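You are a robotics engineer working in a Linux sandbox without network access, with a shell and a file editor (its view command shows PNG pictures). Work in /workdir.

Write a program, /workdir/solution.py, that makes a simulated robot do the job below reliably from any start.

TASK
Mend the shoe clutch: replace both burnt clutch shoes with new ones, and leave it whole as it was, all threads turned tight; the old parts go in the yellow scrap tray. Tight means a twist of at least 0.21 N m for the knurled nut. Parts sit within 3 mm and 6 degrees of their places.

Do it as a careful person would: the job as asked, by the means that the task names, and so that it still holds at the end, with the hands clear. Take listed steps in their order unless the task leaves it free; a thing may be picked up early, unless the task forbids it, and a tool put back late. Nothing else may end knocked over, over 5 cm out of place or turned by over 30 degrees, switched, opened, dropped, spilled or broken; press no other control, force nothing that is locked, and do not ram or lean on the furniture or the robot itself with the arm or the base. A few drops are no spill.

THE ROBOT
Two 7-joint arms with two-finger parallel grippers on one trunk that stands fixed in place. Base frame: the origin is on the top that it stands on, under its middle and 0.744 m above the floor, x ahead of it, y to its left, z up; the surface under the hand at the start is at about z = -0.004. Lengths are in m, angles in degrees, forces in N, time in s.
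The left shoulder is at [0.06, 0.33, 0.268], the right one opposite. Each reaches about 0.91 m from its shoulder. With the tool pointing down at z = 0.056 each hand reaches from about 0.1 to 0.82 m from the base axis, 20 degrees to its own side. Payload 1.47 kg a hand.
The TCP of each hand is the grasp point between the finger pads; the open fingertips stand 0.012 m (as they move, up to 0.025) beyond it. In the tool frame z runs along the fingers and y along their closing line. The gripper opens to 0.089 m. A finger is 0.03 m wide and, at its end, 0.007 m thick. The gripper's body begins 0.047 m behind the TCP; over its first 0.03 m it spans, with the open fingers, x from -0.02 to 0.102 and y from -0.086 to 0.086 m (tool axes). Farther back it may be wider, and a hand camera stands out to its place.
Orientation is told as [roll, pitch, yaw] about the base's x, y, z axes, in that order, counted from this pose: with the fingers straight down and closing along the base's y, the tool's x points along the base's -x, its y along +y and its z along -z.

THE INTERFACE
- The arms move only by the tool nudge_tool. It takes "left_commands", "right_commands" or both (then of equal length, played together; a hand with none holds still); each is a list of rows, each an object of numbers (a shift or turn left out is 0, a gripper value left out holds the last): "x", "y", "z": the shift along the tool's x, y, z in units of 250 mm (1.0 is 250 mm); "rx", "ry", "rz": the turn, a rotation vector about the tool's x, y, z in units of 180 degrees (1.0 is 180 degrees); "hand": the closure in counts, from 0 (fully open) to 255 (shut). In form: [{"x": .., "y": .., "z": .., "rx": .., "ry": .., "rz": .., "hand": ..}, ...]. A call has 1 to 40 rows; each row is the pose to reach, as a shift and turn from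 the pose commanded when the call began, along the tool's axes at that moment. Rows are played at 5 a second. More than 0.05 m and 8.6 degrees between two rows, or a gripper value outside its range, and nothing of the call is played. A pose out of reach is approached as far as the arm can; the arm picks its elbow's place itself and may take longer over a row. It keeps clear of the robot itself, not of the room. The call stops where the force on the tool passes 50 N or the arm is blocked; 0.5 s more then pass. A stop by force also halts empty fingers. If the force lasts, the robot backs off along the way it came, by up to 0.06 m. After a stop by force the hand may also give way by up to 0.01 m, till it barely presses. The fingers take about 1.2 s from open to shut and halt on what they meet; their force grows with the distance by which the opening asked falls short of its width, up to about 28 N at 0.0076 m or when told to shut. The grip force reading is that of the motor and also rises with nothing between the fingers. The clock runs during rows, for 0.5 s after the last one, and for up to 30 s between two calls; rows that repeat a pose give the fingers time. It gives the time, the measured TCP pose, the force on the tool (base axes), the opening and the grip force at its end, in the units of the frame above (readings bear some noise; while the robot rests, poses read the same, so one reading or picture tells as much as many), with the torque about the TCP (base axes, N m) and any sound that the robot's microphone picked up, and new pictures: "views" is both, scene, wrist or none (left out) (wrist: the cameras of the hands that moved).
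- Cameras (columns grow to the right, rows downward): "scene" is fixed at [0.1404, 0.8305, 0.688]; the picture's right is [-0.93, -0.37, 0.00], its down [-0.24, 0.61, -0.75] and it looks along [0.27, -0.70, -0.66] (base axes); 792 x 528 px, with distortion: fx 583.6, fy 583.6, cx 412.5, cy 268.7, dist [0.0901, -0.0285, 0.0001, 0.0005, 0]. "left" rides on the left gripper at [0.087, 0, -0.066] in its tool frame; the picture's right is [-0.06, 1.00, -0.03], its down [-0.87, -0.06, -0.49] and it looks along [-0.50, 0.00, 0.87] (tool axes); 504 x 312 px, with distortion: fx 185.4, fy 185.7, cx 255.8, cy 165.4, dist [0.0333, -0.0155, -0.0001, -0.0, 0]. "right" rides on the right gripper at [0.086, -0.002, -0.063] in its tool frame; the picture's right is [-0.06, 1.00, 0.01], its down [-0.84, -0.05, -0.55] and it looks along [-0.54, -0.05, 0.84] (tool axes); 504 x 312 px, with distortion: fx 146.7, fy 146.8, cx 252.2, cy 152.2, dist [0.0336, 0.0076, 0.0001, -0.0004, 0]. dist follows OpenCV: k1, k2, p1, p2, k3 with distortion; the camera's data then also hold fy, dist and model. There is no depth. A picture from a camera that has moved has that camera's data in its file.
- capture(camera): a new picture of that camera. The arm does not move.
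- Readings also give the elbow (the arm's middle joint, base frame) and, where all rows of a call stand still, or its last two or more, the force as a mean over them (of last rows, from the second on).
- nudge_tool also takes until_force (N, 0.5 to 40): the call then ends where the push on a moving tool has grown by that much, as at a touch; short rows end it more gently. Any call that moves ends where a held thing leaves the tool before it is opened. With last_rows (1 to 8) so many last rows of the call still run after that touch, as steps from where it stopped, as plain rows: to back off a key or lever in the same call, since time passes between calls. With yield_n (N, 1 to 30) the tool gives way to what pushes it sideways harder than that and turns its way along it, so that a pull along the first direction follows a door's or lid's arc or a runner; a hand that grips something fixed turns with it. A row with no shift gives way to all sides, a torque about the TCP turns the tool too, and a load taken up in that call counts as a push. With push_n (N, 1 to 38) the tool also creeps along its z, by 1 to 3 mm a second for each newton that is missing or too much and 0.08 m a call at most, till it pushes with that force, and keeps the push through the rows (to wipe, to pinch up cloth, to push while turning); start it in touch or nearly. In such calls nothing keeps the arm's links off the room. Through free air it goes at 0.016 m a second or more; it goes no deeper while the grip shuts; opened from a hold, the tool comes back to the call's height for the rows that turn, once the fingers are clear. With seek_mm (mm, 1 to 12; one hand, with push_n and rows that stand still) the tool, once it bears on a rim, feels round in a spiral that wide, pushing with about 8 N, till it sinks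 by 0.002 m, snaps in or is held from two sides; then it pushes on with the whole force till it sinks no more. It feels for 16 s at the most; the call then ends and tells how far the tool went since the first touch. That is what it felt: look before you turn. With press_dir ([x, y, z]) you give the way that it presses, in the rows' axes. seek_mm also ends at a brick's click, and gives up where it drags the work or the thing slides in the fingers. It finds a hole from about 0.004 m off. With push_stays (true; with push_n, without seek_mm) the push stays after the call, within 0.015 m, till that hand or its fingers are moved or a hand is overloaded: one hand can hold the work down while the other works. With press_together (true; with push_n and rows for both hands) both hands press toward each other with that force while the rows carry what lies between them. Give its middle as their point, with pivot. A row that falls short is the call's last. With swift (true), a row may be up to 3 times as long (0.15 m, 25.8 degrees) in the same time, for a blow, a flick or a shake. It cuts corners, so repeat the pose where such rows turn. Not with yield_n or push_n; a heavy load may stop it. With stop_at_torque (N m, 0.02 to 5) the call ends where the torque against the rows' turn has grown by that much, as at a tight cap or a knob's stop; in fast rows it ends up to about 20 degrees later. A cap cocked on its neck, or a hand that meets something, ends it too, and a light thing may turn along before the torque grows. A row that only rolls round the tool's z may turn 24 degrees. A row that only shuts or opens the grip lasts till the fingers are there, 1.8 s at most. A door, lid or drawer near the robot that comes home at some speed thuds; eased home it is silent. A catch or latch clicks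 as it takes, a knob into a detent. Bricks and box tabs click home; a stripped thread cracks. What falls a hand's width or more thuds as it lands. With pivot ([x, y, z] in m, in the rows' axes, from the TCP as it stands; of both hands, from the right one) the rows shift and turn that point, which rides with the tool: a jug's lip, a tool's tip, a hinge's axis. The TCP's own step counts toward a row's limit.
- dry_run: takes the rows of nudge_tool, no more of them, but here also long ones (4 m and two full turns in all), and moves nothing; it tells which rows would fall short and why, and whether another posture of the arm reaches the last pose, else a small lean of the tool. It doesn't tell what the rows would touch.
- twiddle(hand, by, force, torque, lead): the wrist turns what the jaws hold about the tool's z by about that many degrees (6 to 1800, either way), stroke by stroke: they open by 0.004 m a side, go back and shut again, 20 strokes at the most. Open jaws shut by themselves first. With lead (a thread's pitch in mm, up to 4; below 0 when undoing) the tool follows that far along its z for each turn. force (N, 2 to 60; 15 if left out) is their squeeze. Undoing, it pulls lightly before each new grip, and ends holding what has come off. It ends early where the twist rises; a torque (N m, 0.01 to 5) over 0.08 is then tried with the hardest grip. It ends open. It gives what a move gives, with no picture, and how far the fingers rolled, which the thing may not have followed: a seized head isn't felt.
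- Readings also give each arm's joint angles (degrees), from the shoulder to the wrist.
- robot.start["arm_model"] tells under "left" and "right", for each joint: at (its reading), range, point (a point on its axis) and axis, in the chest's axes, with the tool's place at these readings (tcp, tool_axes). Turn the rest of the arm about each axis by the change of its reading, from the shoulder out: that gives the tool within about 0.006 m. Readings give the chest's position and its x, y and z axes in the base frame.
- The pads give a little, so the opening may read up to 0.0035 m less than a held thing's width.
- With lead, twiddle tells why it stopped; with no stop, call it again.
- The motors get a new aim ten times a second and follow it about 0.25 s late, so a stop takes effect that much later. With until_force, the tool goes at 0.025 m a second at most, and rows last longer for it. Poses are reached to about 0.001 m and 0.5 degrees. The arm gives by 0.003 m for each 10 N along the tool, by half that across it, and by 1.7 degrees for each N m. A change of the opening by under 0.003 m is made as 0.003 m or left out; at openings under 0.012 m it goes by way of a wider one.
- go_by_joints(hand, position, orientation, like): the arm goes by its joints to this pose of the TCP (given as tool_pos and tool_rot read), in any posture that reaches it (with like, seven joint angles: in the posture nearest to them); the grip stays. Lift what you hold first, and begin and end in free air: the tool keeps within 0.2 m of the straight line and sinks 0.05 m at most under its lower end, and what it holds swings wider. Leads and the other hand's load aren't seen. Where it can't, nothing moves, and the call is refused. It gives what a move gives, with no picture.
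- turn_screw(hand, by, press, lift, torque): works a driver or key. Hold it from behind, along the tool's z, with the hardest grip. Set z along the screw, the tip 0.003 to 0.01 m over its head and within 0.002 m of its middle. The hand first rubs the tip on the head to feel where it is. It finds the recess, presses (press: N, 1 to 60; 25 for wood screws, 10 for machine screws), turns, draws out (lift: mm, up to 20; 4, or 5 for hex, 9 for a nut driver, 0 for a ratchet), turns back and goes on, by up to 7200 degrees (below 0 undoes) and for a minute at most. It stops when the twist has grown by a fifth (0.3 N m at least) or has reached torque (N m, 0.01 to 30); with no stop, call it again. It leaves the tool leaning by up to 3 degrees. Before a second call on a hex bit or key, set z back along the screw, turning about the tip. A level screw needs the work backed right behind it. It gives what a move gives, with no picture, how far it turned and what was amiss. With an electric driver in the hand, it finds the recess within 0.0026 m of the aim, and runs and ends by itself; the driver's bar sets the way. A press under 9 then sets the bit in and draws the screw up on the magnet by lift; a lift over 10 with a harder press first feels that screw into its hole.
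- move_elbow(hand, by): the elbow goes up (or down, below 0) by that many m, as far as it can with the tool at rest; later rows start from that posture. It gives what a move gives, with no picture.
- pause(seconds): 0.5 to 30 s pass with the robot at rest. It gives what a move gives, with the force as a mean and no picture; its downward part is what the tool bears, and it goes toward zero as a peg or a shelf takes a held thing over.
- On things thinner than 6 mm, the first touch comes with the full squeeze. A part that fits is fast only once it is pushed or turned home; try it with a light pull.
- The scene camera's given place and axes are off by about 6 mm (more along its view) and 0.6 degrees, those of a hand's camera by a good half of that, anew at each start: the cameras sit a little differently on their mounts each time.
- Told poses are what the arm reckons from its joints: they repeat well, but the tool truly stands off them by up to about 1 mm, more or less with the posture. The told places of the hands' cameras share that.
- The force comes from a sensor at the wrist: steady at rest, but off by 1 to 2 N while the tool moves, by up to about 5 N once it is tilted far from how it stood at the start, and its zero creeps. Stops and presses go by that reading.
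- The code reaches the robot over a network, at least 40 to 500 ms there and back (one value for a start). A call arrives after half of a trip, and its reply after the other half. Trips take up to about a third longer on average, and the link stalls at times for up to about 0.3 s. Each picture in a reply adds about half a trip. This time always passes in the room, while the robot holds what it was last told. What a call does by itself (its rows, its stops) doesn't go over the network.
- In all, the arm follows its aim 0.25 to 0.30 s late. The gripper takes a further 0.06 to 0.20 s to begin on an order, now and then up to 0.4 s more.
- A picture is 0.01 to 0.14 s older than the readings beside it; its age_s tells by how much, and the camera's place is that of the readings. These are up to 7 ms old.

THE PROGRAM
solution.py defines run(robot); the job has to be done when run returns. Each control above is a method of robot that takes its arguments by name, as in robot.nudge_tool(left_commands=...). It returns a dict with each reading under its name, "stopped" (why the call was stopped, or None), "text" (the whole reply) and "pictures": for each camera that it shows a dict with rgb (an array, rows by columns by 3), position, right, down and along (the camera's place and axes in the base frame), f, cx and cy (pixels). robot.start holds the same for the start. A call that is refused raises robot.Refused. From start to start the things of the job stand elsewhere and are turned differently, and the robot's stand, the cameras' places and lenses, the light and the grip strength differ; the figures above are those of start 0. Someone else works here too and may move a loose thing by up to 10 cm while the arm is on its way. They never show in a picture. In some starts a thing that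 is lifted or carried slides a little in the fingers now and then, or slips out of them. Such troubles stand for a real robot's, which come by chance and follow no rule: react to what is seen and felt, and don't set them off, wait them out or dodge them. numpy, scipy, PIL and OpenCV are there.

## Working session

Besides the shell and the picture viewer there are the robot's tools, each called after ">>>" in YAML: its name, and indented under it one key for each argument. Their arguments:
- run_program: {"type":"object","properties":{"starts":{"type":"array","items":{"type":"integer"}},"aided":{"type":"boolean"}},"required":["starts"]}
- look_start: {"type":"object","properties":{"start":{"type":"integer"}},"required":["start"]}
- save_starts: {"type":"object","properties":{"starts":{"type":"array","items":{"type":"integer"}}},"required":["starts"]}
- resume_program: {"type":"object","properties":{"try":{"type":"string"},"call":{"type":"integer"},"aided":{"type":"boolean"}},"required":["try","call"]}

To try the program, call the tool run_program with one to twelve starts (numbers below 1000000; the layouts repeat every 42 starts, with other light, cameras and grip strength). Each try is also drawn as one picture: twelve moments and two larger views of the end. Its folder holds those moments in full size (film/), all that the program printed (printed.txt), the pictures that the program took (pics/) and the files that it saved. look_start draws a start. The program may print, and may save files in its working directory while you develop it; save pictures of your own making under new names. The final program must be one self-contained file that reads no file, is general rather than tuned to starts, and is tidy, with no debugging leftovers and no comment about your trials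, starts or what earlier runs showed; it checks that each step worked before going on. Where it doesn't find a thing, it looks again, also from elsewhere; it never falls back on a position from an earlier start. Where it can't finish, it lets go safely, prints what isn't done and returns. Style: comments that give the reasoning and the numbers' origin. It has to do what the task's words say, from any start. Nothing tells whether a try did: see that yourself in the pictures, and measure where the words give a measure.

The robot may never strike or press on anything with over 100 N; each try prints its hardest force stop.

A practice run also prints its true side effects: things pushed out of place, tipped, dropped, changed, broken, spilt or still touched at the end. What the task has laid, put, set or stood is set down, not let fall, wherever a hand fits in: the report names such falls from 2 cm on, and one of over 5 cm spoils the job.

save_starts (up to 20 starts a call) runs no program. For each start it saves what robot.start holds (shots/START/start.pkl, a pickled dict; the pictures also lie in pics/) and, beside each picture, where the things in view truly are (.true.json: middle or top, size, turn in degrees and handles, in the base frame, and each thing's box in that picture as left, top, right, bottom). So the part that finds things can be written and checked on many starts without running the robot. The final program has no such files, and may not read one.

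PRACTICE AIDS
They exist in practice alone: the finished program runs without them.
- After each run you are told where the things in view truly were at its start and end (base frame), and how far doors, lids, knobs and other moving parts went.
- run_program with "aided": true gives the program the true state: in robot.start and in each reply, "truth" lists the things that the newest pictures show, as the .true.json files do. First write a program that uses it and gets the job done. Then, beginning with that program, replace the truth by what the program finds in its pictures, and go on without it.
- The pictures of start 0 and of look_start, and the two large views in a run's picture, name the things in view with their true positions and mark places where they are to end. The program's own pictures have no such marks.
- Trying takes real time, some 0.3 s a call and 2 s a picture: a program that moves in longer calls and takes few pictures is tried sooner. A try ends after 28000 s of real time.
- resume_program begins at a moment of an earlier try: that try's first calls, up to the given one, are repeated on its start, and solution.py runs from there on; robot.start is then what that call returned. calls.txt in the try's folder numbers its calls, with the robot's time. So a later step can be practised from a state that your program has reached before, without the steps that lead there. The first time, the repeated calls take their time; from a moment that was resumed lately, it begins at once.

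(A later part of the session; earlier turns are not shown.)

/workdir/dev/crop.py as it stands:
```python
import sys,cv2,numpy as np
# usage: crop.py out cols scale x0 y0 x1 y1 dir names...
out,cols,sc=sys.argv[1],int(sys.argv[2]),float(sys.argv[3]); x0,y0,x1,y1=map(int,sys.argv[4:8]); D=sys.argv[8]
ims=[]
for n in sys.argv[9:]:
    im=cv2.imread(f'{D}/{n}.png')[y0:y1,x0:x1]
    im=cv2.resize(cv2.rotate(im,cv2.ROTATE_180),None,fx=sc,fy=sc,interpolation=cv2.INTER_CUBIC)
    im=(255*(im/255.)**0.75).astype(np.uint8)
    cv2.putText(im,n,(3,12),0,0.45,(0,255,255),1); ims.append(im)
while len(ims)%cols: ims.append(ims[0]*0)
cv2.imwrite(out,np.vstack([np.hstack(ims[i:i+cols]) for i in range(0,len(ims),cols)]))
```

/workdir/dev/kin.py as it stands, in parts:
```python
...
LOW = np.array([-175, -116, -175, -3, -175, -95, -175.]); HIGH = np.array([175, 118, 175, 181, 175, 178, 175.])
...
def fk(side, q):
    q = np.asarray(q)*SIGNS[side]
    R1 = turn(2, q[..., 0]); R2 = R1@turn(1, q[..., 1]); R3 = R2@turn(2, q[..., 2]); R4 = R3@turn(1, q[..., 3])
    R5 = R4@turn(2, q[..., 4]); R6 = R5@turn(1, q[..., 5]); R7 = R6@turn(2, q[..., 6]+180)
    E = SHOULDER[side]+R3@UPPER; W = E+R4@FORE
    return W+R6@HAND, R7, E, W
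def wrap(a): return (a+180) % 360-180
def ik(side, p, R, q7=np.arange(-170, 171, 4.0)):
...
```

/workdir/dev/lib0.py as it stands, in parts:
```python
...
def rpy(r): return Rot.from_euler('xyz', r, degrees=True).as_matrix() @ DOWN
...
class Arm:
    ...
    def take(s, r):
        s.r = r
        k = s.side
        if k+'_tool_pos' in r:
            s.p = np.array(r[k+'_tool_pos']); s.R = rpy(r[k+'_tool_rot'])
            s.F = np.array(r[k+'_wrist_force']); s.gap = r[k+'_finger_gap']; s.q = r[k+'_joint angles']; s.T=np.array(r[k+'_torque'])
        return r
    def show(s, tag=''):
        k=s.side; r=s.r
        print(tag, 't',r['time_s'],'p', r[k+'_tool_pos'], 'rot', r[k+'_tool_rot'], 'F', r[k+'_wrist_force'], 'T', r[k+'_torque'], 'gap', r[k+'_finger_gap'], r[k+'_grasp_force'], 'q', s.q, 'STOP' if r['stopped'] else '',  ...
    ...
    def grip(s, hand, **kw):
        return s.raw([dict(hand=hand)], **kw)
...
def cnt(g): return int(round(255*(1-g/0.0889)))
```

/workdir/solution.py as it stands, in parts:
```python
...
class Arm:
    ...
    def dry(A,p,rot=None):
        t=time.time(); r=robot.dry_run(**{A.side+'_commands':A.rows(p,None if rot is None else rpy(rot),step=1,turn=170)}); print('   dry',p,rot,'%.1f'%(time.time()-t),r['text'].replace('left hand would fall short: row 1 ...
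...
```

```bash
head -26 /workdir/runs/011*/printed.txt | cut -c1-200
```

```text
go [0.3, -0.15, 0.4] [0, 15, 0] dq 26 dt 1.4 real 1.0 q [  25  -22    4  108    9  106 -150] qerr 0.7 perr [-0.1 -0.3 -0.4]  []
cap 0.9
go [0.33, 0.42, 0.4] [0, 15, 0] dq 35 dt 3.6 real 1.5 q [-10 -23  -4 109  -5 108 166] qerr 2.0 perr [ 0.2 -0.5 -0.3]  []
cap 2.0
go [0.28, -0.4, 0.4] [0, 0, -45] dq 38 dt 5.3 real 1.8 q [ -13  -45   -2  125   -2  100 -150] qerr 2.3 perr [-0.4  0.5 -0.2]  []
go [0.25, 0.12, 0.4] [0, 15, -90] dq 60 dt 5.4 real 2.0 q [ 49 -25   5 112  -7 106 142] qerr 3.6 perr [-0.5 -0.3  0.2]  []
cap 0.9
go [0.3, 0.4, 0.16] [0, 0, -100] dq 74 dt 3.0 real 1.8 q [-13 -42  -3 164  -3  58  66] qerr 0.7 perr [-0.3  0.   0.2]  []
go [0.3, 0.4, 0.15] [0, 0, -100] dq 2 dt 1.1 real 1.2 q [-13 -41  -3 165  -3  56  66] qerr 0.7 perr [-0.1  0.   0.1]  []
go [0.2, 0.28, 0.16] [0, 0, -110] dq 171 dt 4.5 real 3.0 q [  -4  -31   15  156 -171  -54 -106] qerr 0.4 perr [-0.1  0.3  0.1]  []
cap 1.2
 t 19.1 p [0.2, 0.2798, 0.1541] rot [-0.1, 0.2, -109.9] F [0.3, 0.4, 0.2] T [-0.06, 0.03, 0.01] gap 0.0887 0.1 q [-3.4, -29.8, 15.6, 156.6, -170.6, -52.8, -105.4]  
 t 20.1 p [0.1999, 0.28, 0.1527] rot [-0.1, 0.2, -111.5] F [0.1, 0.2, 0.3] T [-0.03, 0.02, 0.01] gap 0.0887 0.1 q [-2.8, -29.6, 15.2, 156.7, -170.8, -52.5, -106.6]  
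 t 21.1 p [0.2, 0.28, 0.1527] rot [-0.1, 0.2, -111.4] F [0.1, 0.2, 0.3] T [-0.03, 0.02, 0.02] gap 0.0887 0.2 q [-2.9, -29.6, 15.3, 156.7, -170.8, -52.5, -106.6]  
 t 24.0 p [0.2, 0.2799, 0.12] rot [0.1, -0.3, -170.2] F [0.5, 0.4, 0.5] T [-0.06, 0.07, 0.01] gap 0.0887 0.0 q [-1.6, -24.8, 14.8, 159.5, -171.0, -45.1, -164.7]  
 t 26.0 p [0.2002, 0.2798, 0.1198] rot [0.1, -0.2, -128.8] F [0.3, 0.4, 0.5] T [-0.07, 0.05, 0.01] gap 0.0887 0.1 q [-13.7, -27.0, 23.2, 160.1, -165.3, -45.9, -132.0]  
 t 27.1 p [0.2003, 0.2798, 0.1197] rot [0.1, -0.2, -128.3] F [0.3, 0.2, 0.5] T [-0.04, 0.05, 0.01] gap 0.0887 0.0 q [-13.9, -27.0, 23.2, 160.1, -165.2, -45.9, -131.6]  
go [0.2, 0.41, 0.06] [0, 0, -60] dq 43 dt 1.9 real 1.2 q [ -57  -11   23  161 -171  -30 -102] qerr 2.3 perr [ 0.2  0.3 -0.3]  []
cap 0.7
   dry [0.13, 0.37, 0.02] [0, 0, -120] 0.7  the arm would meet the robot's body; short by 0.089 m and 59.0 degrees; no clear posture reaches the last pose from here)
   dry [0.13, 0.37, 0.02] [0, 0, -60] 0.3  the arm would meet the robot's body; short by 0.089 m and 0.0 degrees; no clear posture reaches the last pose from here)
   dry [0.13, 0.37, 0.02] [0, 0, -30] 0.3  the arm would meet the robot's body; short by 0.089 m and 30.0 degrees; no clear posture reaches the last pose from here)
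   dry [0.13, 0.37, 0.02] [0, 0, 0] 0.4  the arm would meet the robot's body; short by 0.089 m and 60.0 degrees; no clear posture reaches the last pose from here)
   dry [0.13, 0.37, 0.02] [0, 0, 30] 0.4  the arm would meet the robot's body; short by 0.089 m and 89.0 degrees; no clear posture reaches the last pose from here)
   dry [0.13, 0.37, 0.02] [0, 0, 60] 0.4  the arm would meet the robot's body; short by 0.089 m and 119.0 degrees; no clear posture reaches the last pose from here)
   dry [0.13, 0.37, 0.02] [0, 0, 120] 0.6 left hand would fall short: row 1, 2 (row 1: the arm would meet the robot's body; short by 0.044 m and 88.0 degrees; no clear post
```

```bash
cd /workdir; ls runs/011_start33/pics | grep png | tr '\n' ' '; python3 dev/crop.py dev/s1.png 2 1.5 0 0 504 312 runs/011_start33/pics $(ls runs/011_start33/pics | grep png | grep -v ^000 | sed 's/.png//')
```

```text
000_left.png 000_right.png 000_scene.png 002_right.png 004_left.png 008_left.png 014_left.png 023_left.png 040_left.png 
```

View /workdir/dev/s1.png

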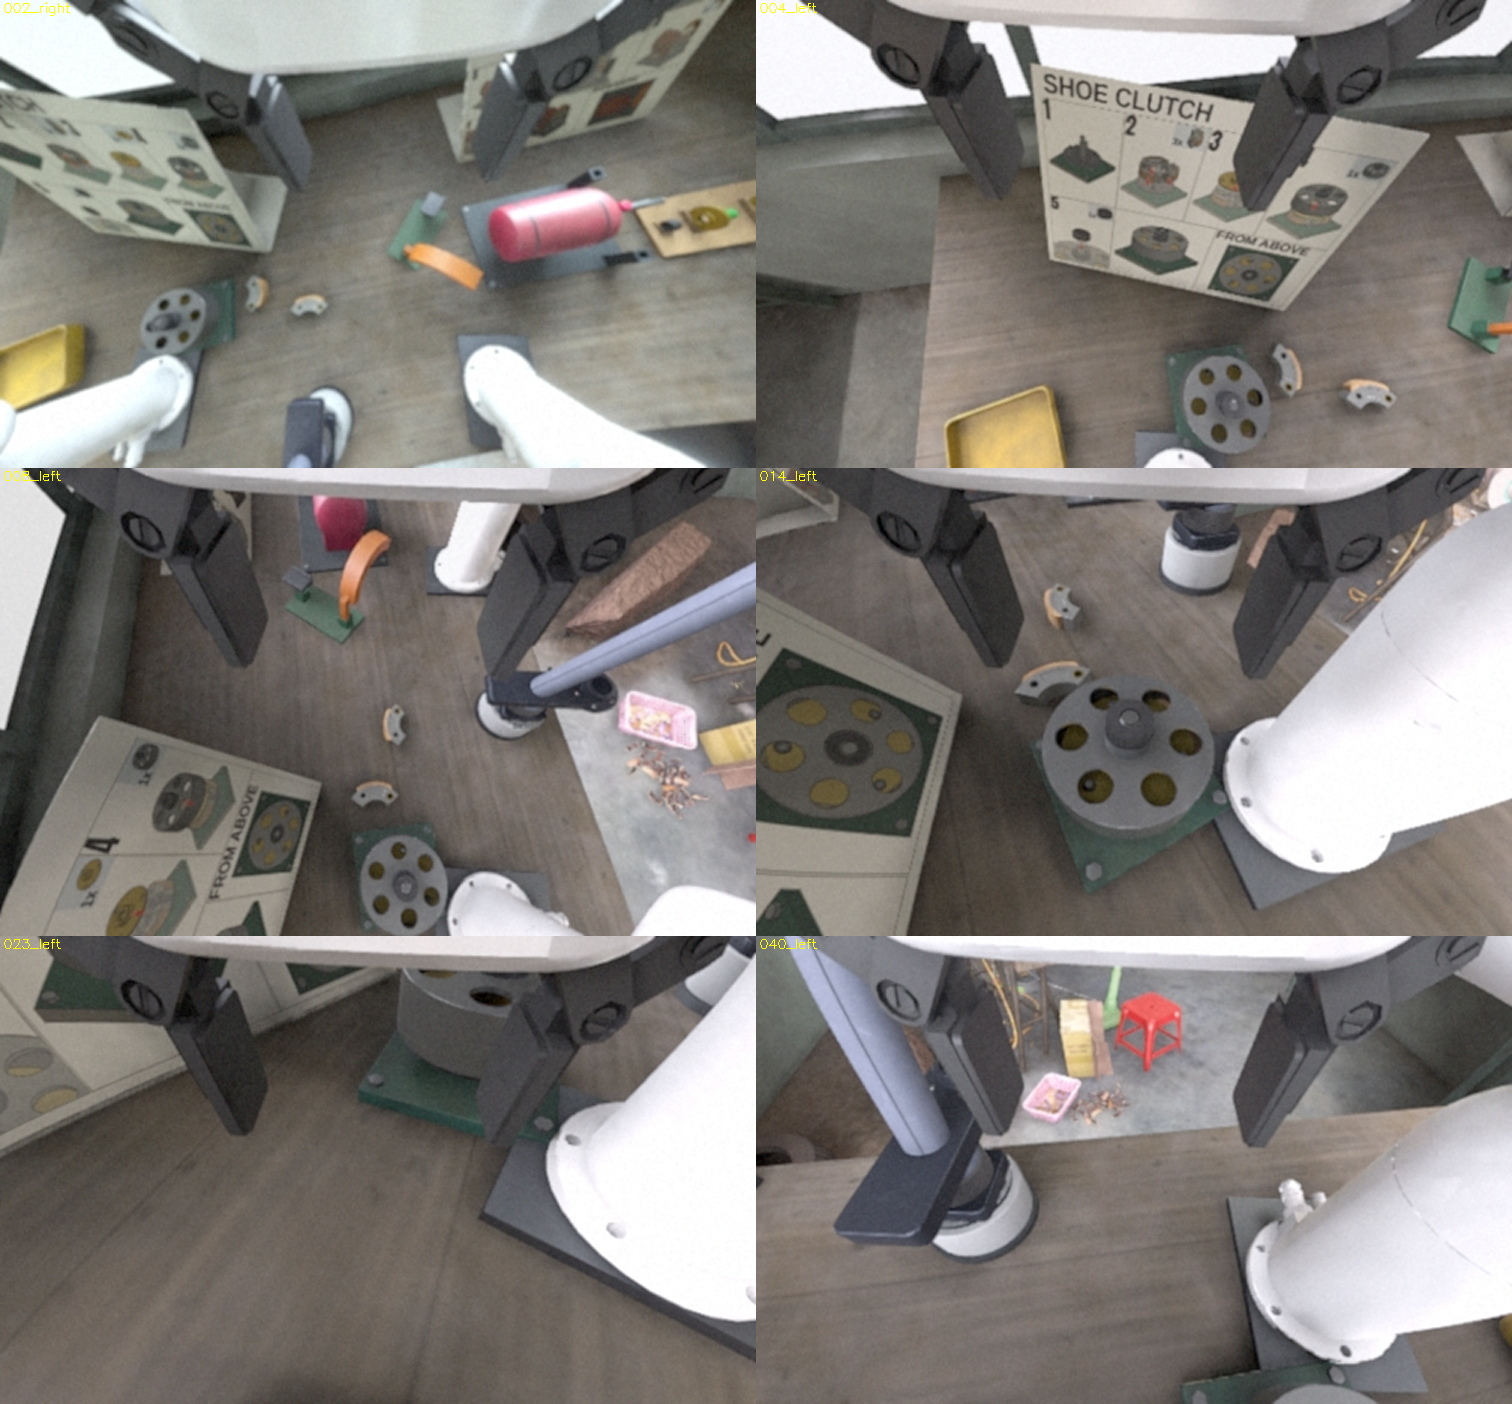

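```bash
cd /workdir
cat >> dev/kin.py <<'E'
def go(A,p,rot,flip=None,say=True):
    robot=A.robot
    Q=ik(A.side,np.array(p),rpy(rot)); E=fk(A.side,Q)[2]
    if not len(Q): print('NO IK',p,rot); return False
    room=np.minimum(Q-LOW,HIGH-Q)
    cost=np.abs(Q-A.q).max(1)*0.3+np.abs(Q[:,2])+1000*(E[:,2]<0.35)+4*np.clip(20-room[:,[0,2,4,6]],0,None).sum(1)
    if flip is not None: cost+=1000*((Q[:,5]<0)!=flip)
    q=Q[cost.argmin()]
    try:
        A.take(robot.go_by_joints(hand=A.side,position=[float(x) for x in p],orientation=[float(x) for x in rot],like=q.tolist()))
        if say: A.show('go')
        return True
    except robot.Refused as e: print('REFUSED',p,rot,np.round(q),e); return False
E
cat dev/lib0.py dev/kin.py > solution.py; cat >> solution.py <<'E'
import re
def run(robot):
    L = Arm(robot,'left'); R = Arm(robot,'right')
    go(R,[0.28,-0.40,0.40],[0,0,-45])
    data=[]
    def probe(p1,p2,rot,tag):
        rows=L.rows(p1,rpy(rot),step=1,turn=170)[-1:]+L.rows(p2,rpy(rot),step=1,turn=170)[-1:]
        t=robot.dry_run(left_commands=rows)['text']
        data.append(dict(tag=tag,p1=list(p1),p2=list(p2),rot=rot,gap=L.gap,q=L.q,text=t))
    S=np.array([0.06,0.33,0]); u=np.array([0.707,0.707,0]); Z=np.array([0,0,1.])
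    for g in (0.0889,0.045):
        L.grip(cnt(g))
        for rel in ((-120,-90,-60,-30,0,30,60,90,120,150,180) if g>0.05 else (120,90,60,0)):
            yaw=float(wrap(45+rel+180))
            if not go(L,S+0.23*u+0.15*Z,[0,0,yaw],True,False): continue
            for z in (0.02,0.055,0.1,0.17):
                probe(S+0.23*u+z*Z,S+0.04*u+z*Z,[0,0,yaw],f'col {rel} {z}')
            for pt in (-20,25): probe(S+0.23*u+0.055*Z,S+0.04*u+0.055*Z,[0,pt,yaw],f'col {rel} 0.055 p{pt}')
    L.grip(0)
    for rel in (-90,0,90):
        yaw=float(wrap(45+rel+180))
        if not go(L,S+0.28*u+0.15*Z,[0,0,yaw],False,False): continue
        for z in (0.02,0.1,0.17):
            probe(S+0.28*u+z*Z,S+0.04*u+z*Z,[0,0,yaw],f'ncol {rel} {z}')
    go(L,[0.25,0.3,0.3],[0,0,-180],False,False)
    for a,b in (([0.22,0.0],[-0.0,0.0]),([0.16,0.12],[0.0,0.0]),([0.0,0.15],[0.0,0.0]),([-0.09,0.18],[-0.09,0.0])):
        d=np.degrees(np.arctan2(b[1]-a[1],b[0]-a[0]))
        for rel in (90,180,270):
            yaw=float(wrap(d+rel+180))
            if not go(L,a+[0.25],[0,0,yaw],None,False): continue
            for z in (0.02,0.1,0.2):
                probe(a+[z],b+[z],[0,0,yaw],f'pole {a} {rel} {z}')
        robot.capture(camera='left')
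    json.dump(data,open('dry.json','w'))
E
```

```text
(no output)
```

>>> run_program:
  starts: [30]
  aided: true

```text
start 30: the program ran to its end; ended at 136 s after 174 calls; force stops 0; side effects: none; picture: runs/012_start30/film.png
truly, at the start (base frame, m): side plate middle [0.249, 0.145, 0.052], turned -136.0 degrees; clutch drum middle [0.249, 0.145, 0.051], turned -136.0 degrees; relined clutch shoe middle [0.156, 0.07, 0.002], turned 153.0 degrees; relined clutch shoe middle [-0.094, 0.068, 0.002], turned 29.0 degrees; knurled nut middle [0.249, 0.145, 0.081], turned -136.0 degrees; burnt clutch shoe middle [0.282, 0.153, 0.036], turned 14.0 degrees; yellow scrap tray top [0.472, 0.357, -0.004], turned -142.0 degrees; leaflet middle [0.449, -0.045, 0.124], turned -130.0 degrees; yellow scrap tray middle [0.472, 0.357, 0.006], turned -142.0 degrees
truly, at the end (base frame, m): side plate middle [0.249, 0.145, 0.052], turned -136.0 degrees; clutch drum middle [0.249, 0.145, 0.051], turned -136.0 degrees; relined clutch shoe middle [0.156, 0.07, 0.002], turned 153.0 degrees; relined clutch shoe middle [-0.094, 0.068, 0.002], turned 29.0 degrees; knurled nut middle [0.249, 0.145, 0.081], turned -136.0 degrees; yellow scrap tray top [0.472, 0.357, -0.004], turned -142.0 degrees; wheel hood middle [-0.008, -0.169, 0.063], turned -151.0 degrees
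go t 2.8 p [0.2807, -0.3999, 0.3998] rot [0.1, 0.0, -44.9] F [0.4, -0.2, -0.6] T [0.03, 0.06, -0.01] gap 0.089 0.2 q [-10.2, -45.0, -3.9, 125.1, -2.8, 99.7, -148.6]
```

```bash
cd /workdir; cat > dev/t.py <<'E'
import json,re,glob,numpy as np
D=json.load(open(glob.glob('runs/012*/dry.json')[0]))
last=None
for d in D:
    m=re.search(r'row 2: (.*?); short by ([\d.]+) m',d['text']); 
    k=d['tag'].split(' 0.')[0] if 'pole' not in d['tag'] else d['tag'].rsplit(' ',1)[0]
    if k!=last: print(); print(k,round(d['gap'],3),np.round(d['q']).astype(int),end=': '); last=k
    if 'row 1:' in d['text']: print('R1',end=' ')
    if not m: print('-',end=' | '); continue
    print('%s%.3f'%('' if 'body' in m[1] else m[1][:12]+' ',float(m[2])+(0.04 if 'col' in d['tag'] else 0)),end=' | ')
E
python3 dev/t.py
```

```text
col -120 0.089 [ 28 -26 -57 144 153 -53  95]: 0.135 | 0.134 | 0.132 | 0.131 | 0.157 | 0.131 | 
col -90 0.089 [ 23 -22 -55 143 157 -52 120]: 0.168 | 0.160 | 0.160 | 0.157 | 0.159 | 0.153 | 
col -60 0.089 [ 24 -23 -56 144 156 -52 151]: 0.155 | 0.142 | 0.142 | 0.135 | 0.135 | 0.165 | 
col -30 0.089 [ -9 -13 -31 142 171 -49 161]: joint 5 at i 0.168 | 0.126 | 0.123 | 0.134 | 0.119 | 0.193 | 
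col 0 0.089 [  59  -71  -64  151  122  -85 -102]: 0.129 | 0.144 | 0.117 | 0.129 | 0.098 | 0.218 | 
col 30 0.089 [ 49 -50 -64 148 132 -69 -86]: 0.147 | 0.132 | 0.120 | 0.132 | 0.104 | R1 - | 
col 60 0.089 [ 29 -26 -58 144 153 -54 -84]: 0.136 | 0.134 | 0.133 | 0.131 | 0.131 | 0.163 | 
col 90 0.089 [ 26 -24 -56 144 155 -53 -58]: 0.168 | 0.160 | 0.160 | 0.157 | 0.156 | 0.157 | 
col 120 0.089 [ 27 -25 -57 144 154 -53 -26]: 0.154 | 0.143 | 0.142 | 0.135 | 0.162 | 0.135 | 
col 150 0.089 [ 25 -24 -56 144 155 -53   2]: 0.148 | 0.148 | 0.144 | 0.157 | 0.177 | 0.126 | 
col 180 0.089 [ 26 -24 -56 144 155 -53  33]: 0.182 | 0.182 | 0.175 | 0.186 | 0.205 | 0.134 | 
col 120 0.045 [ 49 -51 -64 148 132 -69   4]: 0.147 | 0.134 | 0.134 | 0.126 | 0.147 | 0.120 | 
col 90 0.045 [ 56 -65 -64 150 124 -80 -16]: 0.156 | 0.145 | 0.145 | 0.129 | 0.142 | 0.144 | 
col 60 0.045 [ 58 -69 -64 151 123 -83 -43]: 0.131 | 0.145 | 0.126 | 0.122 | 0.117 | 0.145 | 
col 0 0.045 [  59  -70  -64  151  122  -85 -102]: 0.129 | 0.144 | 0.117 | 0.129 | 0.101 | 0.218 | 
ncol -90 0.089 [-44 -33  -1 160   0  53 -90]: 0.184 | 0.159 | 0.148 | 
ncol 0 0.089 [-49 -33   4 160   3  53  -3]: 0.184 | joint 2, 4 a 0.138 | 0.127 | 
ncol 90 0.089 [-45 -33   0 160   0  53  90]: joint 4 at i 0.184 | 0.159 | 0.148 | 
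pole [0.22, 0.0] 90 0.089 [ 63 -21   1 134   0  67 -26]: 0.121 | 0.088 | 0.062 | 
pole [0.22, 0.0] 180 0.089 [ 55 -21   8 134   3  67  62]: 0.078 | 0.054 | 0.027 | 
pole [0.22, 0.0] 270 0.089 [ 60 -21   3 134   1  67 153]: 0.120 | 0.089 | 0.063 | 
pole [0.16, 0.12] 90 0.089 [ 61 -51   2 153   2  78   9]: 0.120 | 0.092 | 0.059 | 
pole [0.16, 0.12] 180 0.089 [ 62 -51   2 153   2  78 100]: 0.086 | 0.057 | 0.032 | 
pole [0.16, 0.12] 270 0.089 [ 10 -67  36 150  32  91 154]: 0.176 | 0.091 | 0.059 | 
pole [0.0, 0.15] 90 0.089 [101 -63   5 158   4  85 103]: 0.120 | 0.102 | 0.070 | 
pole [0.0, 0.15] 180 0.089 [ 49 -80  33 154  33 102 153]: R1 - | R1 - | 0.041 | 
pole [0.0, 0.15] 270 0.089 [109 -62  -1 157   0  85 -71]: 0.120 | 0.102 | 0.069 | 
pole [-0.09, 0.18] 90 0.089 [135 -56   0 155   0  81 135]: 0.045 | 0.053 | 0.070 | 
pole [-0.09, 0.18] 180 0.089 [ 135  -56    0  155    0   81 -135]: 0.059 | 0.052 | 0.069 | 
pole [-0.09, 0.18] 270 0.089 [131 -56   3 155   2  81 -48]: 0.039 | 0.053 | 0.060 | 
```

```bash
cd /workdir
mkdir -p dev/src && cat > dev/geo.py <<'E'
"""scratch: fit part dimensions + camera error from start-0 pictures"""
import numpy as np, cv2, json
from scipy.spatial.transform import Rotation as Rot
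from scipy.optimize import least_squares
from scipy.ndimage import map_coordinates
np.set_printoptions(precision=2,suppress=True,linewidth=200)
def M(R=np.eye(3),p=(0,0,0)):
    T=np.eye(4);T[:3,:3]=R;T[:3,3]=p;return T
def tw(v): return M(Rot.from_rotvec(v[3:],degrees=True).as_matrix(),np.asarray(v[:3])/1000)
def ap(T,P): return P@T[:3,:3].T+T[:3,3]
inv=np.linalg.inv
DOWN=np.diag([-1.,1,-1])
def rpy(r): return Rot.from_euler('xyz', r, degrees=True).as_matrix() @ DOWN
def Rz(a): return Rot.from_euler('z',a,degrees=True).as_matrix()
class Pic:
    def __init__(s,path):
        d=json.load(open(path+'.json')); s.d=d; s.bgr=cv2.imread(path+'.png'); s.name=path[-16:]
        s.img=cv2.GaussianBlur(s.bgr.astype(np.float32),(0,0),0.5)
        s.told=M(Rot.from_matrix(np.array([d['right'],d['down'],d['along']]).T).as_matrix(),d['position'])
    def proj(s,C):
        d=s.d; x=C[...,0]/C[...,2]; y=C[...,1]/C[...,2]; r=x*x+y*y; k1,k2,p1,p2,k3=d['dist']
        g=1+k1*r+k2*r*r
        return np.stack([d['f']*(x*g+2*p1*x*y+p2*(r+2*x*x))+d['cx'],d['fy']*(y*g+p1*(r+2*y*y)+2*p2*x*y)+d['cy']],-1)+s.off
    off=0.0
    def rect(s,cam,T,half,res):
        g=np.arange(-half,half,res); X,Y=np.meshgrid(g,-g)
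        u=s.proj(ap(inv(cam)@T,np.stack([X,Y,0*X],-1))).astype(np.float32)
        return cv2.remap(s.bgr,u[...,0],u[...,1],cv2.INTER_CUBIC)
    def search(s,u,n,k):
        o=np.arange(-k-1,k+1.01,0.25); t=np.stack([-n[:,1],n[:,0]],1); pr=0
        for a in (-0.7,0,0.7):
            q=(u[:,None]+o[None,:,None]*n[:,None]+a*t[:,None]).astype(np.float32)
            pr=pr+cv2.remap(s.img,q[...,0],q[...,1],cv2.INTER_CUBIC,borderMode=cv2.BORDER_REPLICATE)/3
        g=np.linalg.norm(pr[:,4:]-pr[:,:-4],axis=2); o=o[2:-2]
        pk=(g[:,1:-1]>=g[:,:-2])&(g[:,1:-1]>g[:,2:]); sc=np.where(pk,np.sqrt(g[:,1:-1])*np.exp(-0.5*(o[1:-1]/k)**2),0)
        i=sc.argmax(1)+1; r=np.arange(len(u)); a,b,c=g[r,i-1],g[r,i],g[r,i+1]
        return o[i]+0.125*(a-c)/np.minimum(a-2*b+c,-1e-6),np.where(sc.max(1)>0,b,0)
# curves in mm
def arc(r,z,a0=0,a1=360,c=(0,0),n=40):
    a=np.radians(a0+(a1-a0)*(np.arange(n)+.5)/n)
    return np.stack([c[0]+r*np.cos(a),c[1]+r*np.sin(a),z+0*a,-np.sin(a),np.cos(a),0*a],1)
def line(a,b,n=10,m=0.1):
    a=np.array(a,float);b=np.array(b,float); t=np.linspace(m,1-m,n)[:,None]
    return np.hstack([a+t*(b-a),np.tile((b-a)/np.linalg.norm(b-a),(n,1))])
def pol(r,a,z=None):
    v=[r*np.cos(np.radians(a)),r*np.sin(np.radians(a))]; return v if z is None else v+[z]
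def sil(eye,r,z0,z1,c=(0,0),n=6):
    d=eye[:2]-c; D=np.hypot(*d); a=np.degrees(np.arctan2(d[1],d[0])); b=np.degrees(np.arccos(min(r/D,0.999)))
    return np.vstack([line(np.r_[np.add(c,pol(r,a+s*b)),z0],np.r_[np.add(c,pol(r,a+s*b)),z1],n,0.2) for s in (1,-1)])
def cyl(P,r,z0,z1,ri=-1,c=(0,0),half=None,e=0.3):
    q=np.hypot(P[...,0]-c[0],P[...,1]-c[1]); m=(q<r-e)&(q>ri+e)&(P[...,2]>z0+e)&(P[...,2]<z1-e)
    if half: m&=np.abs(np.degrees(np.arctan2(P[...,1],P[...,0])))<half-0.5
    return m
def drum(d,eye):
    E=[arc(d['dR'],d['dT'],n=90),arc(d['dR'],d['dB'],n=60),arc(d['dr'],d['dt'],n=30),sil(eye,d['dR'],d['dB'],d['dT']),sil(eye,d['dr'],d['dT'],d['dt'])]+[arc(d['wr'],d['dT'],c=pol(d['wR'],60*i),n=24) for i in range(6)]
    return np.vstack(E),lambda P:cyl(P,d['dR'],d['dB'],d['dT'])|cyl(P,d['dr'],d['dT']-1,d['dt'])
def plate(d,eye):
    E=[arc(d['pR'],d['pT'],n=90),arc(d['pr'],d['pt'],n=30),arc(d['pb'],d['pt'],n=20)]+[arc(d['ph'],d['pT'],c=pol(d['P1'],d['A1']+120*i-90),n=14) for i in range(3)]
    return np.vstack(E),lambda P:cyl(P,d['pR'],54,d['pT'])|cyl(P,d['pr'],55,d['pt'])
def nut(d,eye):
    E=[arc(d['nR'],d['nT'],n=40),arc(d['nR'],d['nB'],n=40),arc(d['nb'],d['nT'],n=24)]
    return np.vstack(E),lambda P:cyl(P,d['nR'],d['nB'],d['nT'])
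def shoe(d,eye,L='sL'):
    ri,ro,h,z0,z1=d['sr'],d['sR'],d['sA'],d['hT'],d['sT']; E=[]
    for z in (z0,z1):
        E+=[arc(ri,z,-h+3,h-3,n=24)]+[line(pol(ri,s*h,z),pol(ro,s*h,z),12) for s in (1,-1)]+[arc(ro,z,s*(d['lA']+3),s*(h-2),n=7) for s in (1,-1)]
    E+=[line(pol(r,s*h,z0),pol(r,s*h,z1),7) for r in (ri,ro) for s in (1,-1)]
    E+=[arc(d[L],z,-d['lA']+2,d['lA']-2,n=30) for z in (z0+d['lz'],z1-d['lz'])]
    if L=='sL': E+=[arc(ro,z1,-d['lA'],d['lA'],n=24)]+[line(pol(ro,s*d['lA'],z1-d['lz']),pol(d[L],s*d['lA'],z1-d['lz']),3,0.3) for s in (1,-1)]
    E+=[arc(d['h1'],z1,c=pol(d['P1'],d['A1']),n=14),arc(d['hb'],z1,c=pol(d['P1'],d['A1']),n=16),arc(d['h2'],z1,c=pol(d['P2'],d['A2']),n=16)]
    return np.vstack(E),lambda P:cyl(P,ro,z0,z1,ri,half=h)|cyl(P,d[L],z0+d['lz'],z1-d['lz'],ro-2,half=d['lA'])
def burnt(d,eye): return shoe(d,eye,'bL')
def stand(d,eye):
    b=d['bW']; cs=[(b,b),(-b,b),(-b,-b),(b,-b)]
    E=[line(cs[i]+(z,),cs[i-1]+(z,),30,0.04) for i in range(4) for z in (0,d['bT'])]+[arc(d['hR'],d['hT'],n=80),arc(d['tr']-0.5,d['tT'],n=20),sil(eye,d['ar'],36,68,n=12),sil(eye,d['tr'],74,94,n=10)]
    pins=[(pol(d['P1'],d['A1']+120*i-90),d['z1']) for i in range(3)]+[(pol(d['P2'],d['A2']+120*i-90),d['z2']) for i in range(3)]
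    for c,z in pins: E+=[arc(d['qt'],z,c=c,n=8),sil(eye,d['qr'],d['hT'],z,c=c,n=5)]
    def solid(P):
        m=(np.abs(P[...,:2]).max(-1)<b-.3)&(P[...,2]<d['bT']-.3)|cyl(P,d['hR'],d['hT']-6,d['hT'])|cyl(P,d['ar'],0,d['tT'])
        for c,z in pins: m|=cyl(P,d['qr'],30,z,c=c)
        return m
    return np.vstack(E),solid
def tip(g): return 12+np.sqrt(55**2-(g/2-9)**2)-42.04
def fingers(g):
    def f(d,eye):
        e=tip(g)+d['fe']; w=d['fw']; E=[]
        for s in (1,-1):
            y=s*(g/2+d['fg']); yo=s*(g/2+d['ft'])
            E+=[line((w,y,e-28),(w,y,e),12),line((-w,y,e-28),(-w,y,e),12),line((w,y,e),(-w,y,e),10,0.2),line((w,y,e),(w,yo,e),3,0.35),line((w,yo,e-14),(w,yo,e),8,0.15)]
        return np.vstack(E),lambda P:(np.abs(P[...,0])<w-.3)&(np.abs(P[...,1])>g/2+.3)&(P[...,2]<e-.3)&(np.abs(P[...,1])<g/2+np.where(P[...,2]>e-15,d['ft']-.3,np.where(P[...,2]>e-40,17,45)))
    return f
D=dict(dR=58,dT=70,dB=35.5,dr=16,dt=83,wr=11,wR=39,pR=47,pT=57,pr=17,pt=67,pb=8,ph=4,P1=37,A1=-33,P2=37,A2=33,nR=15,nT=96,nB=83,nb=6.5,
       sr=26,sR=49,sA=52,hT=34,sT=54,lA=35,sL=54,bL=51,lz=1,h1=3.8,hb=5.5,h2=4,bW=60,bT=12,hR=50,tr=6,tT=96,ar=7,z1=62,z2=48,qr=3,qt=2.5,fe=0,fw=15,fg=0,ft=7)
def solve(views,X,free,prior={},ks=(6,4,2.5,1.5,1.5),draw=None,sc=2.0,box=(130,50,380,270)):
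    """views: (pic, camfn(X), [(model, posefn(X,pic), use)])"""
    def pts(v,X):
        pic,camf,things=v; cam=camf(X,pic); out=[];sol=[];use=[]
        for m,pf,u in things:
            T=pf(X,pic); E,s=m(X,1000*ap(inv(T),cam[:3,3])); out.append(np.hstack([ap(T,E[:,:3]/1000),E[:,3:]@T[:3,:3].T])); sol.append((inv(T),s)); use+=[u]*len(E)
        return np.vstack(out),sol,cam,np.array(use)
    for k in ks:
        obs=[]
        for v in views:
            E,sol,cam,use=pts(v,X); pic=v[0]; ray=cam[:3,3]-E[:,:3]; ray/=np.linalg.norm(ray,axis=1)[:,None]
            S=E[:,None,:3]+ray[:,None]*np.arange(1,130,1.5)[None,:,None]/1000; vis=use>0
            for Ti,s in sol: vis&=~s(1000*ap(Ti,S)).any(1)
            u=pic.proj(ap(inv(cam),E[:,:3])); t=pic.proj(ap(inv(cam),E[:,:3]+1e-4*E[:,3:]))-u; t/=np.linalg.norm(t,axis=1)[:,None]; n=np.stack([t[:,1],-t[:,0]],1)
            vis&=(u>3).all(1)&(u<[500,308]).all(1)&(np.abs((ray*E[:,3:]).sum(1))<0.92)
            o,g=pic.search(u,n,k); ok=vis&(g>4)
            obs.append((ok,(u+o[:,None]*n)[ok],n[ok],(np.minimum(g/20,1)**.5*use)[ok],vis))
        def res(x):
            Y=dict(X); Y.update(zip(free,x)); r=[]
            for v,(ok,q,n,w,_) in zip(views,obs):
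                E,_,cam,_=pts(v,Y); r.append(w*((v[0].proj(ap(inv(cam),E[ok,:3]))-q)*n).sum(1))
            return np.concatenate(r)
        x=np.array([X[f] for f in free],float); r=res(x); J=np.stack([(res(x+0.01*e)-r)/0.01 for e in np.eye(len(x))],1)
        pw=np.array([1/prior[f][1]**2 if f in prior else 1e-2 for f in free]); p0=np.array([prior[f][0] if f in prior else X[f] for f in free]); dx=0*x
        for it in range(8):
            e=r+J@dx; w=1/(1+(e/(0.2*k))**2); H=J.T@(J*w[:,None])+np.diag(pw); dx=np.linalg.solve(H,-J.T@(w*r)+pw*(p0-x))
        X.update(zip(free,x+dx))
    print('median |r|',np.median(np.abs(e)).round(3),len(e),' '.join('%s=%.2f'%(f,X[f]) for f in free))
    if draw:
        ims=[]
        for v,o in zip(views,obs):
            E,_,cam,_=pts(v,X); u=v[0].proj(ap(inv(cam),E[o[4],:3])); x0,y0,x1,y1=box
            im=cv2.resize((255*(v[0].bgr[y0:y1,x0:x1]/255)**.75).astype(np.uint8),None,fx=sc,fy=sc,interpolation=cv2.INTER_CUBIC)
            for a in np.round((u-[x0,y0]+.5)*sc-.5).astype(int):
                if 0<=a[0]<im.shape[1] and 0<=a[1]<im.shape[0]: im[a[1],a[0]]=(0,0,255)
            ims.append(im)
        ims=[ims[i] for i in draw]
        while len(ims)%2: ims.append(ims[0]*0)
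        cv2.imwrite('dev/s1.png',np.vstack([np.hstack(ims[i:i+2]) for i in range(0,len(ims),2)]))
    return X
E
cat > dev/geo1.py <<'E'
import sys; sys.path.insert(0,'dev')
from geo import *
P=lambda r,n:Pic(f'runs/{r:03d}_start0/pics/{n:03d}_left')
mount=inv(M(DOWN,[0.4379, 0.4935, 0.3133]))@P(5,0).told
X=dict(D); C=['c%d'%i for i in range(6)]; X.update({c:0 for c in C}); X.update(x=284.6,y=101,z=-4,a=-90)
cam=lambda X,p:p.told@tw([X[c] for c in C])
F=lambda X,p:M(Rz(X['a']),np.array([X['x'],X['y'],X['z']])/1000)
Sh=lambda a:lambda X,p:F(X,p)@M(Rz(a))
tool=lambda X,p:p.told@inv(mount)
pri={c:(0,3.5 if i<3 else 0.35) for i,c in enumerate(C)}
fo=(fingers(88.8),tool,0)
V=[(P(5,n),cam,[(drum,F,1),(nut,F,0),(stand,F,0),fo]) for n in (11,14,15)]+[(P(8,n),cam,[(drum,F,1),(stand,F,0),fo]) for n in (61,63,64)]
if __name__=='__main__':
    solve(V,X,C+['x','y','a'],pri,ks=(8,6,4))
    solve(V,X,C+['x','y','a','dT','wr','wR','dR','dr','dt','dB'],pri,ks=(4,2.5,1.5,1.5))
    import pickle; pickle.dump(X,open('dev/X.pkl','wb'))
    ims=[]
    for p,z in ((P(10,149),54),(P(9,90),54),(P(10,149),12),(P(8,74),57)):
        im=p.rect(cam(X,p),F(X,p)@M(Rz(-90),(0,0,z/1000)),0.07,0.0002); im=(255*(im/255)**.75).astype(np.uint8)
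        for k in range(0,700,50): im[k,::5]=im[::5,k]=(255,0,0)
        ims.append(im)
    cv2.imwrite('dev/s1.png',np.vstack([np.hstack(ims[:2]),np.hstack(ims[2:])]))
E
python3 dev/geo1.py
```

```text
median |r| 0.262 1637 c0=1.54 c1=-0.97 c2=2.51 c3=-0.18 c4=0.23 c5=0.35 x=284.74 y=101.61 a=-89.66
median |r| 0.148 1625 c0=1.26 c1=-1.32 c2=4.25 c3=-0.19 c4=0.31 c5=0.43 x=284.66 y=101.65 a=-89.74 dT=68.56 wr=11.11 wR=39.03 dR=57.74 dr=16.02 dt=81.65 dB=35.20
```

View /workdir/dev/s1.png

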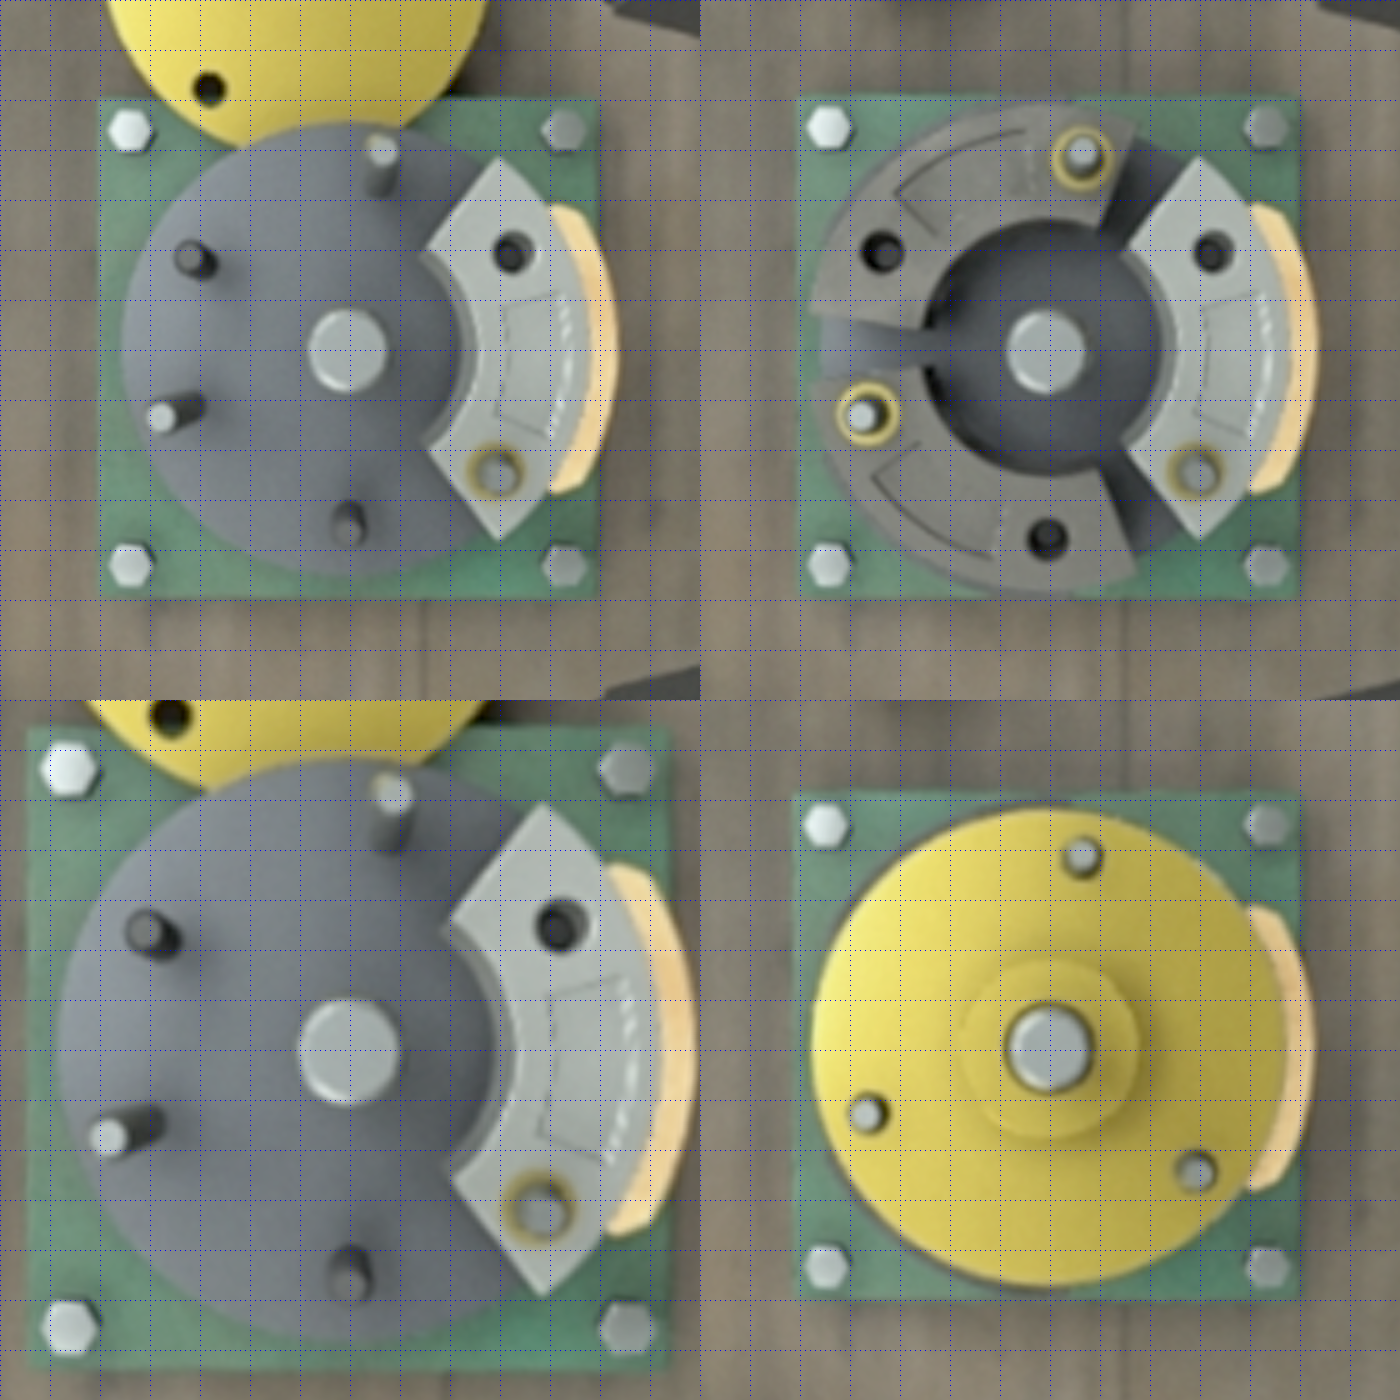

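```bash
cd /workdir && sed -i 's/arc(d\[L\],z,-d\[.lA.\]+2,d\[.lA.\]-2,n=30)/arc(d[L],z,-29,29,n=30)/; s/pol(d\[L\],s\*d\[.lA.\],z1/pol(d[L],s*(d["lA"]-1),z1/' dev/geo.py && python3 - <<'E'
s=open('/workdir/dev/geo.py').read()
s=s.replace("    pins=[(pol","    for c in cs:\n        c=np.r_[np.sign(c)*d['oP'],0]; E+=[line(c+pol(d['oR'],60*i+30,d['oT']),c+pol(d['oR'],60*i+90,d['oT']),3,0.3) for i in range(6)]\n    pins=[(pol")
open('/workdir/dev/geo.py','w').write(s)
E
cat > dev/geo2.py <<'E'
from geo1 import *
import pickle
X=pickle.load(open('dev/X.pkl','rb')); X.update(P1=38,A1=-40,P2=38,A2=30,bW=65,bT=10,oP=55,oR=5.5,oT=14,hR=51,dT=69,h2=4.2,hb=6)
G=lambda g,u=1:(fingers(g),tool,u)
good=(shoe,Sh(-90),1); b1=(burnt,Sh(30),1); b2=(burnt,Sh(150),1); st=(stand,F,1)
V=[(P(5,n),cam,[(drum,F,1),(nut,F,1),st,G(88.8,0),(plate,F,0),(shoe,Sh(-90),0),(burnt,Sh(30),0),(burnt,Sh(150),0)]) for n in (14,)]
V+=[(P(8,n),cam,[(drum,F,1),st,G(88.8,0),(plate,F,0)]) for n in (61,63,64)]
V+=[(P(8,n),cam,[(plate,F,1),st,G(88.8,0),good,b1,b2]) for n in (73,74,75)]
V+=[(P(9,n),cam,[st,G(88.8,0),good,b1,b2]) for n in (89,90,92,93)]
V+=[(P(10,n),cam,[st,G(88.8,0),good]) for n in (147,149,151,152,153)]
V+=[(P(6,n),cam,[(drum,F,1),(nut,F,1),(stand,F,0),G(g,0)]) for n,g in ((6,54),(12,46.8),(13,30))]
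fr=C+['x','y','a']+'dT wr wR dr dt pR pT pr pt pb ph P1 A1 P2 A2 nR nT nb sr sR sA hT sT sL bL lz h1 hb h2 bW bT hR tr tT ar z1 z2 qr qt oP oR oT dB dR'.split()
solve(V,X,fr,pri,ks=(3,2,1.5,1.5))
VF=[(P(6,n),cam,[G(g)]) for n,g in ((4,88.8),(5,72),(6,54),(7,36.9),(9,18.9),(11,46.8))]+[(P(8,n),cam,[G(88.8)]) for n in (61,63,64)]+[(P(9,94),cam,[G(36)])]
solve(VF,X,['fe','fw','fg','ft'],ks=(4,3,2,1.5,1.5))
pickle.dump(X,open('dev/X2.pkl','wb'))
W=[V[10],V[13],VF[2],VF[6]]
solve(W,X,['a'],ks=(1.5,),draw=[0,1,2,3],sc=2.8,box=(120,60,390,290))
E
cd /workdir && time PYTHONPATH=dev python3 dev/geo2.py
```

```text
Traceback (most recent call last):
  File "/workdir/dev/geo2.py", line 1, in <module>
    from geo1 import *
  File "/workdir/dev/geo1.py", line 2, in <module>
    from geo import *
  File "/workdir/dev/geo.py", line 2, in <module>
    import numpy as np, cv2, json
ModuleNotFoundError: No module named 'cv2'

real	0m0.125s
user	0m0.183s
sys	0m0.012s
```

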